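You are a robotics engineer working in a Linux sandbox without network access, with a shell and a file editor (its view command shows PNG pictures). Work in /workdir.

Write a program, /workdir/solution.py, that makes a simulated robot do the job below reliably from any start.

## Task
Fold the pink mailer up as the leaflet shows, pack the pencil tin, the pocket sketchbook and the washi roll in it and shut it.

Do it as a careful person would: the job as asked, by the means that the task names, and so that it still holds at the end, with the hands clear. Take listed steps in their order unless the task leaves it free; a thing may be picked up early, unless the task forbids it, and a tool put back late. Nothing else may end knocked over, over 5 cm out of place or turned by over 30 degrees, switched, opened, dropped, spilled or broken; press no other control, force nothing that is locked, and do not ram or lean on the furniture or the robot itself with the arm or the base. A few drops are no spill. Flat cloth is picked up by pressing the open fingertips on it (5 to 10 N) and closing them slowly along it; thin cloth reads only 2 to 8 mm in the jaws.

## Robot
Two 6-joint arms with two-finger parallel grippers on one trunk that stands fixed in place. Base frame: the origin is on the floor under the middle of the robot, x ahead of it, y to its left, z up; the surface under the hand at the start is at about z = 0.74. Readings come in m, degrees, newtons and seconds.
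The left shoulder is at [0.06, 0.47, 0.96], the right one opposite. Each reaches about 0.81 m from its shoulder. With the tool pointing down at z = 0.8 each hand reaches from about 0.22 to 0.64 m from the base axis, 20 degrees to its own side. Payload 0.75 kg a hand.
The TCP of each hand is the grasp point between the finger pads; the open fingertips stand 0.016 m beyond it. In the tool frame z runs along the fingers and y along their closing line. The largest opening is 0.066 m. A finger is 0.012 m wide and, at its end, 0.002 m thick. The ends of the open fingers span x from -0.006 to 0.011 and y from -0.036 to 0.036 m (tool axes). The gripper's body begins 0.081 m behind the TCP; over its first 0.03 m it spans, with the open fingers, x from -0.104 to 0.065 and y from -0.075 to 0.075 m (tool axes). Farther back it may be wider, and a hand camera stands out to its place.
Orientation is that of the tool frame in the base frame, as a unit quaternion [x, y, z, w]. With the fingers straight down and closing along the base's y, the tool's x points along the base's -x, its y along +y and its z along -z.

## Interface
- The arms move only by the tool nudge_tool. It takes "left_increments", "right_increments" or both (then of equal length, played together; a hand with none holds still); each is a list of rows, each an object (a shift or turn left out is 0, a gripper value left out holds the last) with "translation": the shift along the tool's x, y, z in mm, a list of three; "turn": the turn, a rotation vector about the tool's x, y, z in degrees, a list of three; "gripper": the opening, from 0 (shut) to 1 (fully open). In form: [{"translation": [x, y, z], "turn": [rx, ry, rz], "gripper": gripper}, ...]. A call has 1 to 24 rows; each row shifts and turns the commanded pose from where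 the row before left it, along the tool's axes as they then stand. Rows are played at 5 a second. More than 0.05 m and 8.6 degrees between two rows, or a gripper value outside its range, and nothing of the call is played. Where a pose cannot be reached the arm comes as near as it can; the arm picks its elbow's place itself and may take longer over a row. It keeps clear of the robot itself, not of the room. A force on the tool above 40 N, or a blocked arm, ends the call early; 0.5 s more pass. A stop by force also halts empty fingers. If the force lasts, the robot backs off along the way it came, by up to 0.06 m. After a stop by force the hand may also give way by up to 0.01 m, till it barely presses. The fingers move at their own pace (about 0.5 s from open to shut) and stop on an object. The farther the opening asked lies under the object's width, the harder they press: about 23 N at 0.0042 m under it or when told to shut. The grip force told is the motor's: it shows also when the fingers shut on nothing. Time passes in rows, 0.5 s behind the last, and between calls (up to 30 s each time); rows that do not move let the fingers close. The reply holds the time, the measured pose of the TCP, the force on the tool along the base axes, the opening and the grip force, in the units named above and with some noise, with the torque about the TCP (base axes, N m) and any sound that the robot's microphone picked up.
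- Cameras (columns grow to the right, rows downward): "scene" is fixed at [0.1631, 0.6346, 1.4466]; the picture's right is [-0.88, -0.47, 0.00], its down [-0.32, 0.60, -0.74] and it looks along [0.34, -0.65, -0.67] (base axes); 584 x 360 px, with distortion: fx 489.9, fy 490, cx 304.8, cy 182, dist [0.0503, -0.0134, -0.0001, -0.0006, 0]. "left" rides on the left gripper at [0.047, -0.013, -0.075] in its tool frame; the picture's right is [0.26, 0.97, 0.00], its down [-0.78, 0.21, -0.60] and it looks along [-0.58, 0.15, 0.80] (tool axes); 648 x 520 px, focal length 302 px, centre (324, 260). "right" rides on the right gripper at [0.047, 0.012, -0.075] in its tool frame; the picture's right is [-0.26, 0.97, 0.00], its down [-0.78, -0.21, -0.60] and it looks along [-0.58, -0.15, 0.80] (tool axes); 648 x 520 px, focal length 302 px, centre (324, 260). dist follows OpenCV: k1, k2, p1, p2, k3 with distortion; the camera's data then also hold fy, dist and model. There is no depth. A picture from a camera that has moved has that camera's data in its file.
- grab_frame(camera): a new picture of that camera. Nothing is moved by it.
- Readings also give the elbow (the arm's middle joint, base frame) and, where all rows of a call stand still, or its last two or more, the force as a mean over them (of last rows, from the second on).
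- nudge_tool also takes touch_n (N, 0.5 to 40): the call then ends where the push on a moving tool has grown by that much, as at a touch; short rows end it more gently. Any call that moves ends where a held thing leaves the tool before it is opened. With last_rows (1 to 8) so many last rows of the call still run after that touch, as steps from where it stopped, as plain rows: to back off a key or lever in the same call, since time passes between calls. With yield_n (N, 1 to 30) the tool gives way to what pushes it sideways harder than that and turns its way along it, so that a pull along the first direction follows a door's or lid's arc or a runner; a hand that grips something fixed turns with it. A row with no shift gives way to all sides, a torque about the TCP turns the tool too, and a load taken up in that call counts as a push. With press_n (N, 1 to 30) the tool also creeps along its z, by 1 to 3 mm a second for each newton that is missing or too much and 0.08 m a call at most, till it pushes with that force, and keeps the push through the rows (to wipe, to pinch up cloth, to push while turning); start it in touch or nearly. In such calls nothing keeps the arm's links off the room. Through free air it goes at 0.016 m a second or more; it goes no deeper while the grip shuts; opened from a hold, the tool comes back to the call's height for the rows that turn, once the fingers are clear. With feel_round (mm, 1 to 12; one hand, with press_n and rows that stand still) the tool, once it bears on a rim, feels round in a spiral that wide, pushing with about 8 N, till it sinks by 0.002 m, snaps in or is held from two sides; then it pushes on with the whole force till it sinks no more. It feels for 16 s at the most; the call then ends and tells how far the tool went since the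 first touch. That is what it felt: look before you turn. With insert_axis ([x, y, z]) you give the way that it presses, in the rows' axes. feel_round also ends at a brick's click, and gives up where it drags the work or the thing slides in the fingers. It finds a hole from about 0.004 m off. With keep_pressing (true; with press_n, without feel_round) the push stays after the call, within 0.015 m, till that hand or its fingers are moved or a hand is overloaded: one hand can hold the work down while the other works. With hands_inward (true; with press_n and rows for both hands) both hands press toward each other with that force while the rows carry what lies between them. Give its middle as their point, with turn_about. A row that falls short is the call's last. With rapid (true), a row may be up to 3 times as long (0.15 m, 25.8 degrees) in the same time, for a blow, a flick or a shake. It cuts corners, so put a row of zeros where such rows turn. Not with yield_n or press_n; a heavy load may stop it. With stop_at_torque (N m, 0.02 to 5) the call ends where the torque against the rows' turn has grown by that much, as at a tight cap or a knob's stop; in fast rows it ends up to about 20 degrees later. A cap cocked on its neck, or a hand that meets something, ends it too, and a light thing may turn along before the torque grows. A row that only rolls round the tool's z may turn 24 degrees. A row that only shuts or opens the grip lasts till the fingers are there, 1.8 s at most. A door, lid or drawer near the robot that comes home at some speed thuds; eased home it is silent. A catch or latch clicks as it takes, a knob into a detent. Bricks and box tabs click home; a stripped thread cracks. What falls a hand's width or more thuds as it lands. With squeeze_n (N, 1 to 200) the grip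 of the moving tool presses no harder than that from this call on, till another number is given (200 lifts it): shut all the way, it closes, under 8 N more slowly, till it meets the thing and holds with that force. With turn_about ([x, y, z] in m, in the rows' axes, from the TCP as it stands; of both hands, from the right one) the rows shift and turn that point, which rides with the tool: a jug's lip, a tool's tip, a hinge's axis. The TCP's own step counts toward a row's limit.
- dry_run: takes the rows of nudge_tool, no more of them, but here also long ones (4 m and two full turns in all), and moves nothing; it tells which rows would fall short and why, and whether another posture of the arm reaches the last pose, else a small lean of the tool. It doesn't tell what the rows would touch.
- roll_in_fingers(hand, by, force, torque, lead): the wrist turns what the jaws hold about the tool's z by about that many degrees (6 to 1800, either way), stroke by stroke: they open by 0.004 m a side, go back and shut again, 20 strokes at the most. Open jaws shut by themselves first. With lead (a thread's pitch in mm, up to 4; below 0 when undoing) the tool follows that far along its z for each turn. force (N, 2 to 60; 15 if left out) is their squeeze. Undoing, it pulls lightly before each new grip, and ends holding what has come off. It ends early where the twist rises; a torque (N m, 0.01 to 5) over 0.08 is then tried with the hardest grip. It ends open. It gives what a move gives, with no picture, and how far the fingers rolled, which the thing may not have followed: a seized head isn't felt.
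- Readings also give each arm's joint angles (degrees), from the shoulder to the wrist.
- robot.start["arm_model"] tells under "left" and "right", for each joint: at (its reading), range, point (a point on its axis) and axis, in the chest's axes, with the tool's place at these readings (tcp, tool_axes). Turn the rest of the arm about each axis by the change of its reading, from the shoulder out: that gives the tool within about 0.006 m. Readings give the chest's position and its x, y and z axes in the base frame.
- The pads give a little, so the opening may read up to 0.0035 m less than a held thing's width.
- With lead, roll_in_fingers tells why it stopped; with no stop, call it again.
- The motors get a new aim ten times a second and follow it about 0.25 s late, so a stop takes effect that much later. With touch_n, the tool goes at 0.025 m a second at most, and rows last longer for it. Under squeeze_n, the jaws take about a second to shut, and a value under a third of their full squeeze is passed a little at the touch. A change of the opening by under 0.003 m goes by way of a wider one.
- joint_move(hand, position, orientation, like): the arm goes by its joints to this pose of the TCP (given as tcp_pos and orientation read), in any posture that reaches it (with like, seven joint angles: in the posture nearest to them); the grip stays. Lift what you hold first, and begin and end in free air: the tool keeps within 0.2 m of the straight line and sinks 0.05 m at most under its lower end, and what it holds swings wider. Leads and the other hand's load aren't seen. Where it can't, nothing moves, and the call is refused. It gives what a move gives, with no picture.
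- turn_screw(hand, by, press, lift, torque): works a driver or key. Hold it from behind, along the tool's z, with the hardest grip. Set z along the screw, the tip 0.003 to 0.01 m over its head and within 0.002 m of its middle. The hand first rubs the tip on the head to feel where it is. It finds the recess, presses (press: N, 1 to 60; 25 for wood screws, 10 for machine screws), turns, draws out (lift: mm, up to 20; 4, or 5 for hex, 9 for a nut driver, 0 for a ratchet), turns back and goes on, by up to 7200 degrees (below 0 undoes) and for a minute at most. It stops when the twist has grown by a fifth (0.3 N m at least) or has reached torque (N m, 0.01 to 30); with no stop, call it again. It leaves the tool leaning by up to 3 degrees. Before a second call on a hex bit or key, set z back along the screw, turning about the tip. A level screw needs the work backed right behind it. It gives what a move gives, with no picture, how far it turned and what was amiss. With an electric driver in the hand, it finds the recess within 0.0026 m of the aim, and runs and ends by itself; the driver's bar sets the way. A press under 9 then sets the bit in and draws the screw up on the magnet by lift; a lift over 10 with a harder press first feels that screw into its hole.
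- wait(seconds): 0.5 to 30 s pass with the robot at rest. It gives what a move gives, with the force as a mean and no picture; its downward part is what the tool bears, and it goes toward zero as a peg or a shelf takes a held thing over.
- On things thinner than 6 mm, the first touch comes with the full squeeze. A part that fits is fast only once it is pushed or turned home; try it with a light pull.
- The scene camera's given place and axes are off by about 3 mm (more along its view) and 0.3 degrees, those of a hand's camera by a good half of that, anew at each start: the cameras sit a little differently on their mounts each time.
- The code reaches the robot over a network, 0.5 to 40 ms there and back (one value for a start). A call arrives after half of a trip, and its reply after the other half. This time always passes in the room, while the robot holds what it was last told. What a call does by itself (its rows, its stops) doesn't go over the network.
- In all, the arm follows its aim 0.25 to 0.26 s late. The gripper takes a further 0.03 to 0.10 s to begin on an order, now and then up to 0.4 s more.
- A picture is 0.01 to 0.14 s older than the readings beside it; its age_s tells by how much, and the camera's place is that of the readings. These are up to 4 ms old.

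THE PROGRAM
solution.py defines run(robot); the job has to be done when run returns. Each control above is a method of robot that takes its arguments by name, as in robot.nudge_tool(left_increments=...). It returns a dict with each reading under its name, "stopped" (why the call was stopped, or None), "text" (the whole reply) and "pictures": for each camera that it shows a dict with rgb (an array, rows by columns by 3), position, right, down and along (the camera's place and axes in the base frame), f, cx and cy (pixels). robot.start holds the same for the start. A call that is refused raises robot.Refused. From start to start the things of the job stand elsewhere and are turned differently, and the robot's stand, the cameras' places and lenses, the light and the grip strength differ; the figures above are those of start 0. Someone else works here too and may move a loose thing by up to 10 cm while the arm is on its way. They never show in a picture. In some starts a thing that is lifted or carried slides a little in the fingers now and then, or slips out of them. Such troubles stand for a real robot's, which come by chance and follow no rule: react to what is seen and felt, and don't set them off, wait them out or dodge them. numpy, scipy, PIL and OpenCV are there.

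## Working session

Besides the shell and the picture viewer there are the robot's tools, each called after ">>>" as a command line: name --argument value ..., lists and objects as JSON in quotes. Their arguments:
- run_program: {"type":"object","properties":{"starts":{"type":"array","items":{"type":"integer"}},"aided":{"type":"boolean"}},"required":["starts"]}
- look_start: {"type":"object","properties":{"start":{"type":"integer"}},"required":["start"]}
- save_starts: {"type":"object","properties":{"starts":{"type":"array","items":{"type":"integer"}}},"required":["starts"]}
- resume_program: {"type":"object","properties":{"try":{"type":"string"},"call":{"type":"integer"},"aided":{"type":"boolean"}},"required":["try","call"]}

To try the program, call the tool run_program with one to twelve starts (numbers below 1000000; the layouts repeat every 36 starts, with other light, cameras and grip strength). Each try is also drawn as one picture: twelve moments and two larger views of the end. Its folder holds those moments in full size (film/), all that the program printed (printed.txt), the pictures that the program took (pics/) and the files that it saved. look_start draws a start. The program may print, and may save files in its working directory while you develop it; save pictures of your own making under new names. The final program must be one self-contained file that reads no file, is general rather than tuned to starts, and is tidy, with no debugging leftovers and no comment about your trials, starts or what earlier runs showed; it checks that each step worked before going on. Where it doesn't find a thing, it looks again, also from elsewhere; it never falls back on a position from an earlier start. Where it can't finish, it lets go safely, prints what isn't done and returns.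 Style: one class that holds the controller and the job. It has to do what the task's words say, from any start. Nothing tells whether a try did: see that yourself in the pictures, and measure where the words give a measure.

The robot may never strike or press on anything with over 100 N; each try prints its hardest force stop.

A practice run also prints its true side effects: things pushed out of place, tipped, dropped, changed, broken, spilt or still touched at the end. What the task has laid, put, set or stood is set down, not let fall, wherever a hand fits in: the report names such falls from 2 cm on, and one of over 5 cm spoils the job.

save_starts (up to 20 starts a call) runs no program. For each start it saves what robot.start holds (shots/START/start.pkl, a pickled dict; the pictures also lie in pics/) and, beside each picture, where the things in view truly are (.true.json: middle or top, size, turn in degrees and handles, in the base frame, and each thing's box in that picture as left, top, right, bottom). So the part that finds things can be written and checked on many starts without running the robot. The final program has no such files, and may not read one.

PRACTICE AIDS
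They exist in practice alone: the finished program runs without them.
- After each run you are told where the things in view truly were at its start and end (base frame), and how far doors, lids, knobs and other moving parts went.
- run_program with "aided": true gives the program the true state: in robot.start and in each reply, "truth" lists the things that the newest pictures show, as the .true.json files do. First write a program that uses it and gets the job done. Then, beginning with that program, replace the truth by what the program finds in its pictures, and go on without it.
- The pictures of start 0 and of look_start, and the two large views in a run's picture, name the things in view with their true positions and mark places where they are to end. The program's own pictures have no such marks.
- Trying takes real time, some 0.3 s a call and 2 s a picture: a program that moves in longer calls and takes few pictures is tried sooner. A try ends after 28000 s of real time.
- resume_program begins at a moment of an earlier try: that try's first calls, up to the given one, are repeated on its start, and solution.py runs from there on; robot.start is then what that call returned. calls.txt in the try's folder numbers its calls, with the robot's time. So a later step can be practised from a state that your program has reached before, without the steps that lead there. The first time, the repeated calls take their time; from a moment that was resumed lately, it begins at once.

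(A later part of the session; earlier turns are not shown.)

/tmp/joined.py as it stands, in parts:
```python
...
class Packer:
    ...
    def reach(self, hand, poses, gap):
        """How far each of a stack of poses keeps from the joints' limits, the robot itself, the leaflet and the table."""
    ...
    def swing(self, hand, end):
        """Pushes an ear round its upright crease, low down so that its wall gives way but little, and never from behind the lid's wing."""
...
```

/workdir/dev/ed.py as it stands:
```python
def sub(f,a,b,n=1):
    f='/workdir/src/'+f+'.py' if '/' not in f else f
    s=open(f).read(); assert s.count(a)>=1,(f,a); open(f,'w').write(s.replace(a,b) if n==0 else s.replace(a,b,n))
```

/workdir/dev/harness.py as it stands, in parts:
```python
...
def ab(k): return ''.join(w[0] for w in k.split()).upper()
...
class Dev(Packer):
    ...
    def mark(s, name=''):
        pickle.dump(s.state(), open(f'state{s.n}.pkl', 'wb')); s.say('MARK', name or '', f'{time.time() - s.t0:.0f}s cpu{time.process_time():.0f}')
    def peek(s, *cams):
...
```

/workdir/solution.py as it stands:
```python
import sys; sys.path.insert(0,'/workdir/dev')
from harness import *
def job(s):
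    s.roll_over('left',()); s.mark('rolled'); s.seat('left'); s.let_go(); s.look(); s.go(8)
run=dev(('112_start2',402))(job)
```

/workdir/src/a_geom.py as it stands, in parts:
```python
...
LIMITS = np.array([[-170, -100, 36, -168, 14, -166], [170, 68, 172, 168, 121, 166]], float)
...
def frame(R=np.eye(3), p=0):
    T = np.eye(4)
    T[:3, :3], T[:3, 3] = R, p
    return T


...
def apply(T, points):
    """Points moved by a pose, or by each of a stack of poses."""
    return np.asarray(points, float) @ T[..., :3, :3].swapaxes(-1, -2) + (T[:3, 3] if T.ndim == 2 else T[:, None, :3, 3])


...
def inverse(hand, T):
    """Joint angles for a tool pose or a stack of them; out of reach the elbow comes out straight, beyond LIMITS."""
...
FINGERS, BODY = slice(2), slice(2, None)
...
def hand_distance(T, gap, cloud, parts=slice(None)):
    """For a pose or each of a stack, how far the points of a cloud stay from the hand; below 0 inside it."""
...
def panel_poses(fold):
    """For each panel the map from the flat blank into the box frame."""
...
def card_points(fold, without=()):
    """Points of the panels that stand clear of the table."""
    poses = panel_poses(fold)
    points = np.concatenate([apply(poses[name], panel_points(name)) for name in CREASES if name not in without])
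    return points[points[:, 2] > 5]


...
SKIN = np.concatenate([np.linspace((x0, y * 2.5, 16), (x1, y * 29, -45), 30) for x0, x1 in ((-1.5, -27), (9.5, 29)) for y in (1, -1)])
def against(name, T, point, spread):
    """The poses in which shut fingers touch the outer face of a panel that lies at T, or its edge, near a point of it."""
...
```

```bash
cd /workdir/dev; cat > t80.py <<'E'
from fake import *
import feas
class G(feas.F):
    def route(s,hand,contacts,others,avoid):
        for i,(name,point,fold) in enumerate(contacts):
            fold={**s.fold,**fold}; T=panel_poses(fold)[name]; poses=against(name,T,point,16)
            q=inverse(hand,s.box@poses)
            terms={'joint':np.minimum(q-LIMITS[0],LIMITS[1]-q).min(1),'reach':s.reach(hand,poses,0),'floor':3*(apply(poses,SKIN[::30])[...,2].min(1)-2)}
            if i<len(contacts)*.6: terms['back']=s.reach(hand,frame(p=-8*(i==0)*T[:3,2])@poses@frame(p=-35*Z),0)+2
            terms['others']=hand_distance(poses,0,others,slice(None)); terms['body']=hand_distance(poses,0,card_points(fold),BODY)-5; terms['fing']=hand_distance(poses,0,card_points(fold,(name,)),FINGERS)+2
            M=np.array(list(terms.values())); j=M.min(0).argmax()
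            print(i,{ab(k):round(v) for k,v in contacts[i][2].items()},len(poses),dict(zip(terms,M[:,j].round(0))),poses[j][:3,2].round(2),q[j].round(0))
        return super().route(hand,contacts,others,avoid)
st=pickle.load(open(glob.glob(f'/workdir/runs/{sys.argv[1]}*')[0]+f'/state{sys.argv[2]}.pkl','rb'))
s=G(st['box']); s.rooms=[]
for k in 'fold','ahead','front','rear','tray','places': setattr(s,k,st[k])
print({ab(k):round(v) for k,v in s.fold.items()},s.box[:2,3],s.rear,s.ahead)
try: s.swing('right','back')
except Halt as e: print(e)
print(s.rooms)
E
python t80.py 111_start9 238; grep -n "def against" -A22 ../src/a_geom.py; ../o 111_start9 | grep -n "MARK" | head -30
```

```text
{'FW': 59, 'BW': 58, 'L': 2, 'TF': 0, 'LFE': 92, 'LBE': 87, 'LLW': 0, 'LOW': 1, 'LWT': 1, 'LIW': 14, 'RFE': 91, 'RBE': -4, 'RLW': 22, 'ROW': 0, 'RWT': 0, 'RIW': 17} [ 371.6 -118.1] 582.7815493860926 [1. 0. 0.]
0 {'RBE': -4, 'BW': 58} 153 {'joint': np.float64(8.0), 'reach': np.float64(8.0), 'floor': np.float64(-6.0), 'back': np.float64(12.0), 'others': np.float64(40.0), 'body': np.float64(12.0), 'fing': np.float64(20.0)} [-0.6 -0.4 -0.7] [  13.   51.   82.   43.   74. -158.]
1 {'RBE': 13, 'BW': 65} 282 {'joint': np.float64(20.0), 'reach': np.float64(20.0), 'floor': np.float64(14.0), 'back': np.float64(24.0), 'others': np.float64(40.0), 'body': np.float64(11.0), 'fing': np.float64(17.0)} [-0.6  0.1 -0.8] [ 16.  33. 116.  73.  34. 108.]
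2 {'RBE': 30, 'BW': 64} 383 {'joint': np.float64(19.0), 'reach': np.float64(19.0), 'floor': np.float64(38.0), 'back': np.float64(24.0), 'others': np.float64(40.0), 'body': np.float64(15.0), 'fing': np.float64(23.0)} [-0.6  0.1 -0.8] [ 18.  30. 119.  73.  33. -71.]
3 {'RBE': 47, 'BW': 62} 484 {'joint': np.float64(19.0), 'reach': np.float64(19.0), 'floor': np.float64(51.0), 'back': np.float64(23.0), 'others': np.float64(40.0), 'body': np.float64(18.0), 'fing': np.float64(22.0)} [-0.6  0.1 -0.8] [  19.   29.  121.   74.   33. -125.]
4 {'RBE': 63, 'BW': 60} 678 {'joint': np.float64(18.0), 'reach': np.float64(18.0), 'floor': np.float64(75.0), 'back': np.float64(23.0), 'others': np.float64(40.0), 'body': np.float64(19.0), 'fing': np.float64(24.0)} [-0.6  0.1 -0.8] [ 20.  28. 122.  75.  32. -35.]
5 {'RBE': 80, 'BW': 59} 854 {'joint': np.float64(23.0), 'reach': np.float64(23.0), 'floor': np.float64(84.0), 'back': np.float64(30.0), 'others': np.float64(20.0), 'body': np.float64(21.0), 'fing': np.float64(26.0)} [ 0.   0.2 -1. ] [ 39.  27. 109. -12.  37.  83.]
6 {'RBE': 97, 'BW': 57} 1065 {'joint': np.float64(20.0), 'reach': np.float64(20.0), 'floor': np.float64(94.0), 'back': np.float64(27.0), 'others': np.float64(17.0), 'body': np.float64(18.0), 'fing': np.float64(27.0)} [-0.1  0.1 -1. ] [ 37.  26. 110.   2.  34.  83.]
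7 {'RBE': 114, 'BW': 56} 1244 {'joint': np.float64(17.0), 'reach': np.float64(17.0), 'floor': np.float64(81.0), 'others': np.float64(40.0), 'body': np.float64(19.0), 'fing': np.float64(20.0)} [-0.7  0.3 -0.7] [  27.   28.  128.  115.   31. -126.]
8 {'RBE': 130, 'BW': 55} 1435 {'joint': np.float64(16.0), 'reach': np.float64(16.0), 'floor': np.float64(73.0), 'others': np.float64(35.0), 'body': np.float64(19.0), 'fing': np.float64(18.0)} [-0.7  0.3 -0.7] [  28.   29.  126.  115.   30. -125.]
9 {'RBE': 147, 'BW': 53} 1568 {'joint': np.float64(15.0), 'reach': np.float64(15.0), 'floor': np.float64(61.0), 'others': np.float64(28.0), 'body': np.float64(13.0), 'fing': np.float64(17.0)} [-0.7  0.3 -0.7] [  29.   30.  124.  115.   29. -124.]
10 {'RBE': 164, 'BW': 52} 1627 {'joint': np.float64(15.0), 'reach': np.float64(15.0), 'floor': np.float64(45.0), 'others': np.float64(24.0), 'body': np.float64(7.0), 'fing': np.float64(12.0)} [-0.7  0.3 -0.7] [  29.   32.  121.  114.   29. -124.]
the right back ear is out of reach
[6]
310:def against(name, T, point, spread):
311-    """The poses in which shut fingers touch the outer face of a panel that lies at T, or its edge, near a point of it."""
312-    local = frame(T[:3, :3].T) @ TURNS
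313-    local = local[local[:, 2, 2] > -.4]
314-    local[:, :3, 3] = [*point, 0] - local[:, :3, :3] @ TIP
315-    skin, sides = apply(local, SKIN), ConvexHull(PANELS[name].outline).equations
316-    height = np.where((skin[..., :2] @ sides[:, :2].T + sides[:, 2]).max(2) < 0, skin[..., 2], -np.inf)
317-    local[:, 2, 3] -= height.max(1)
318-    return T @ local[norm(skin[np.arange(len(skin)), height.argmax(1), :2] - point, axis=1) < spread]
319-
320-
321-def sole(R, gap=0.):
322-    """How far the lowest corner of a fingertip (of both, if shut) lies under the tip's middle."""
323-    return 5 * abs(R[2, 0]) + (0 if gap else 2.5 * abs(R[2, 1]))
324-
325-
326-@functools.lru_cache(None)
327-def patch(name, x, y):
328-    """Dense points of a panel's outer face round one of its points."""
329-    outline = PANELS[name].outline
330-    rim = [np.linspace(a, b, int(norm(a - b) / 1.5) + 2) for a, b in zip(outline, np.roll(outline, -1, 0))]
331-    grid = corners(*[np.arange(-21, 22, 1.5) + c for c in (x, y)], [1])
332-    points = np.concatenate(rim + [grid[(grid @ ConvexHull(outline).equations.T).max(1) < 0, :2]])
1:0 MARK STAGE find the mailer and the things 0s
5:42 MARK STAGE raise the front and back walls 74s
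6:42 MARK folding the right inner wall 74s
10:57 MARK 93s
14:71 MARK folding the left inner wall 111s
18:90 MARK folding the right lid wing 135s
21:106 MARK folding the back wall 156s
24:122 MARK folding the back wall 187s
28:137 MARK 214s
32:152 MARK folding the front wall 232s
35:165 MARK folding the front wall 248s
38:184 MARK STAGE fold the ears in 279s
39:184 MARK folding the left front ear 279s
42:202 MARK folding the right front ear 308s
45:220 MARK folding the left back ear 340s
48:238 MARK folding the right back ear 374s
51:243 MARK folding the right back ear 378s
54:248 MARK folding the right back ear 383s
59:258 MARK folding the right back ear 390s
62:263 MARK folding the right back ear 394s
65:268 MARK folding the right back ear 397s
70:278 MARK folding the right back ear 404s
73:283 MARK folding the right back ear 408s
76:288 MARK folding the right back ear 412s
81:293 MARK end 415s
```

```bash
cd /workdir; for r in 111_start9 111_start2 117_start2; do grep "MARK" runs/$r/out.txt | grep "STAGE\|end"; done; ls -la --time-style=full-iso runs/111_start*/out.txt runs/111_start*/state0.pkl | awk '{print $7,$9}'; cd dev; python - <<'E'
from ed import sub
sub('c_job',"""        y = np.sign(PANELS[name].outline[0, 1]) * (51.5 + 12 / np.sin(np.radians(self.fold[wall])))

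        def contact(a):
""","""
        def contact(a):
            y = np.sign(PANELS[name].outline[0, 1]) * (51.5 + np.interp(a, (0, 16), (15, 12)) / np.sin(np.radians(self.fold[wall])))
""")
E
python t80.py 111_start9 238 | sed 's/np.float64//g' | head -3; python t80.py 111_start9 238 | tail -1;  ls ../runs/111_start16/state* | tr '\n' ' '
```

```text
0 MARK STAGE find the mailer and the things 0s cpu1
42 MARK STAGE raise the front and back walls 74s cpu8
184 MARK STAGE fold the ears in 279s cpu26
293 MARK end 415s cpu44
0 MARK STAGE find the mailer and the things 0s cpu1
45 MARK STAGE raise the front and back walls 78s cpu8
198 MARK STAGE fold the ears in 293s cpu24
268 MARK STAGE roll the left wall over 415s cpu35
641 MARK end 815s cpu63
447 MARK STAGE roll the left wall over 54s cpu3
461 MARK STAGE roll the right wall over 70s cpu3
512 MARK STAGE pack the things 140s cpu8
579 MARK STAGE fold the lid's wings and flap 206s cpu11
620 MARK STAGE shut the lid 279s cpu12
670 MARK end 354s cpu17
09:03:22.757118634 runs/111_start16/out.txt
08:56:22.029620987 runs/111_start16/state0.pkl
09:09:56.562317280 runs/111_start2/out.txt
08:56:22.060930538 runs/111_start2/state0.pkl
09:11:53.880678034 runs/111_start3/out.txt
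08:56:22.091481351 runs/111_start3/state0.pkl
09:10:44.517214189 runs/111_start6/out.txt
08:56:34.589128056 runs/111_start6/state0.pkl
09:11:35.312685781 runs/111_start7/out.txt
08:56:22.074794667 runs/111_start7/state0.pkl
09:03:30.893802391 runs/111_start9/out.txt
08:56:35.884648238 runs/111_start9/state0.pkl
{'FW': 59, 'BW': 58, 'L': 2, 'TF': 0, 'LFE': 92, 'LBE': 87, 'LLW': 0, 'LOW': 1, 'LWT': 1, 'LIW': 14, 'RFE': 91, 'RBE': -4, 'RLW': 22, 'ROW': 0, 'RWT': 0, 'RIW': 17} [ 371.6 -118.1] 582.7815493860926 [1. 0. 0.]
0 {'RBE': -4, 'BW': 58} 158 {'joint': (9.0), 'reach': (9.0), 'floor': (3.0), 'back': (13.0), 'others': (40.0), 'body': (12.0), 'fing': (20.0)} [-0.6 -0.4 -0.7] [  13.   51.   82.   43.   75. -157.]
1 {'RBE': 13, 'BW': 65} 283 {'joint': (20.0), 'reach': (20.0), 'floor': (15.0), 'back': (24.0), 'others': (40.0), 'body': (11.0), 'fing': (17.0)} [-0.6  0.1 -0.8] [ 16.  33. 116.  73.  34. 108.]
[6, np.float64(14.898663102842608)]
../runs/111_start16/state0.pkl ../runs/111_start16/state102.pkl ../runs/111_start16/state115.pkl ../runs/111_start16/state132.pkl ../runs/111_start16/state148.pkl ../runs/111_start16/state161.pkl ../runs/111_start16/state174.pkl ../runs/111_start16/state194.pkl ../runs/111_start16/state210.pkl ../runs/111_start16/state228.pkl ../runs/111_start16/state246.pkl ../runs/111_start16/state251.pkl ../runs/111_start16/state256.pkl ../runs/111_start16/state266.pkl ../runs/111_start16/state271.pkl ../runs/111_start16/state276.pkl ../runs/111_start16/state286.pkl ../runs/111_start16/state291.pkl ../runs/111_start16/state296.pkl ../runs/111_start16/state301.pkl ../runs/111_start16/state44.pkl ../runs/111_start16/state58.pkl ../runs/111_start16/state72.pkl ../runs/111_start16/state87.pkl 
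```

```bash
cd /workdir; sed -i "s/cpu{time.process_time():.0f}')/cpu{time.process_time():.0f} rss{__import__(\"resource\").getrusage(0).ru_maxrss >> 10}')/" dev/harness.py; grep -n "def mark" -A1 dev/harness.py; cp dev/stub.py solution.py; cat solution.py; free -m; df -h /workdir | tail -1; (for i in $(seq 1 100); do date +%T; free -m | sed -n 2p; sleep 30; done > /tmp/mem.txt 2>&1 &)
```

```text
61:    def mark(s, name=''):
62-        pickle.dump(s.state(), open(f'state{s.n}.pkl', 'wb')); s.say('MARK', name or '', f'{time.time() - s.t0:.0f}s cpu{time.process_time():.0f} rss{__import__("resource").getrusage(0).ru_maxrss >> 10}')
import sys; sys.path.insert(0,'/workdir/dev')
from harness import *
run=dev()(lambda s: s.go(8))
               total        used        free      shared  buff/cache   available
Mem:            3987         389        3514          13         321        3597
Swap:              0           0           0
/dev/vda        252G  6.2G   75G   8% /
```

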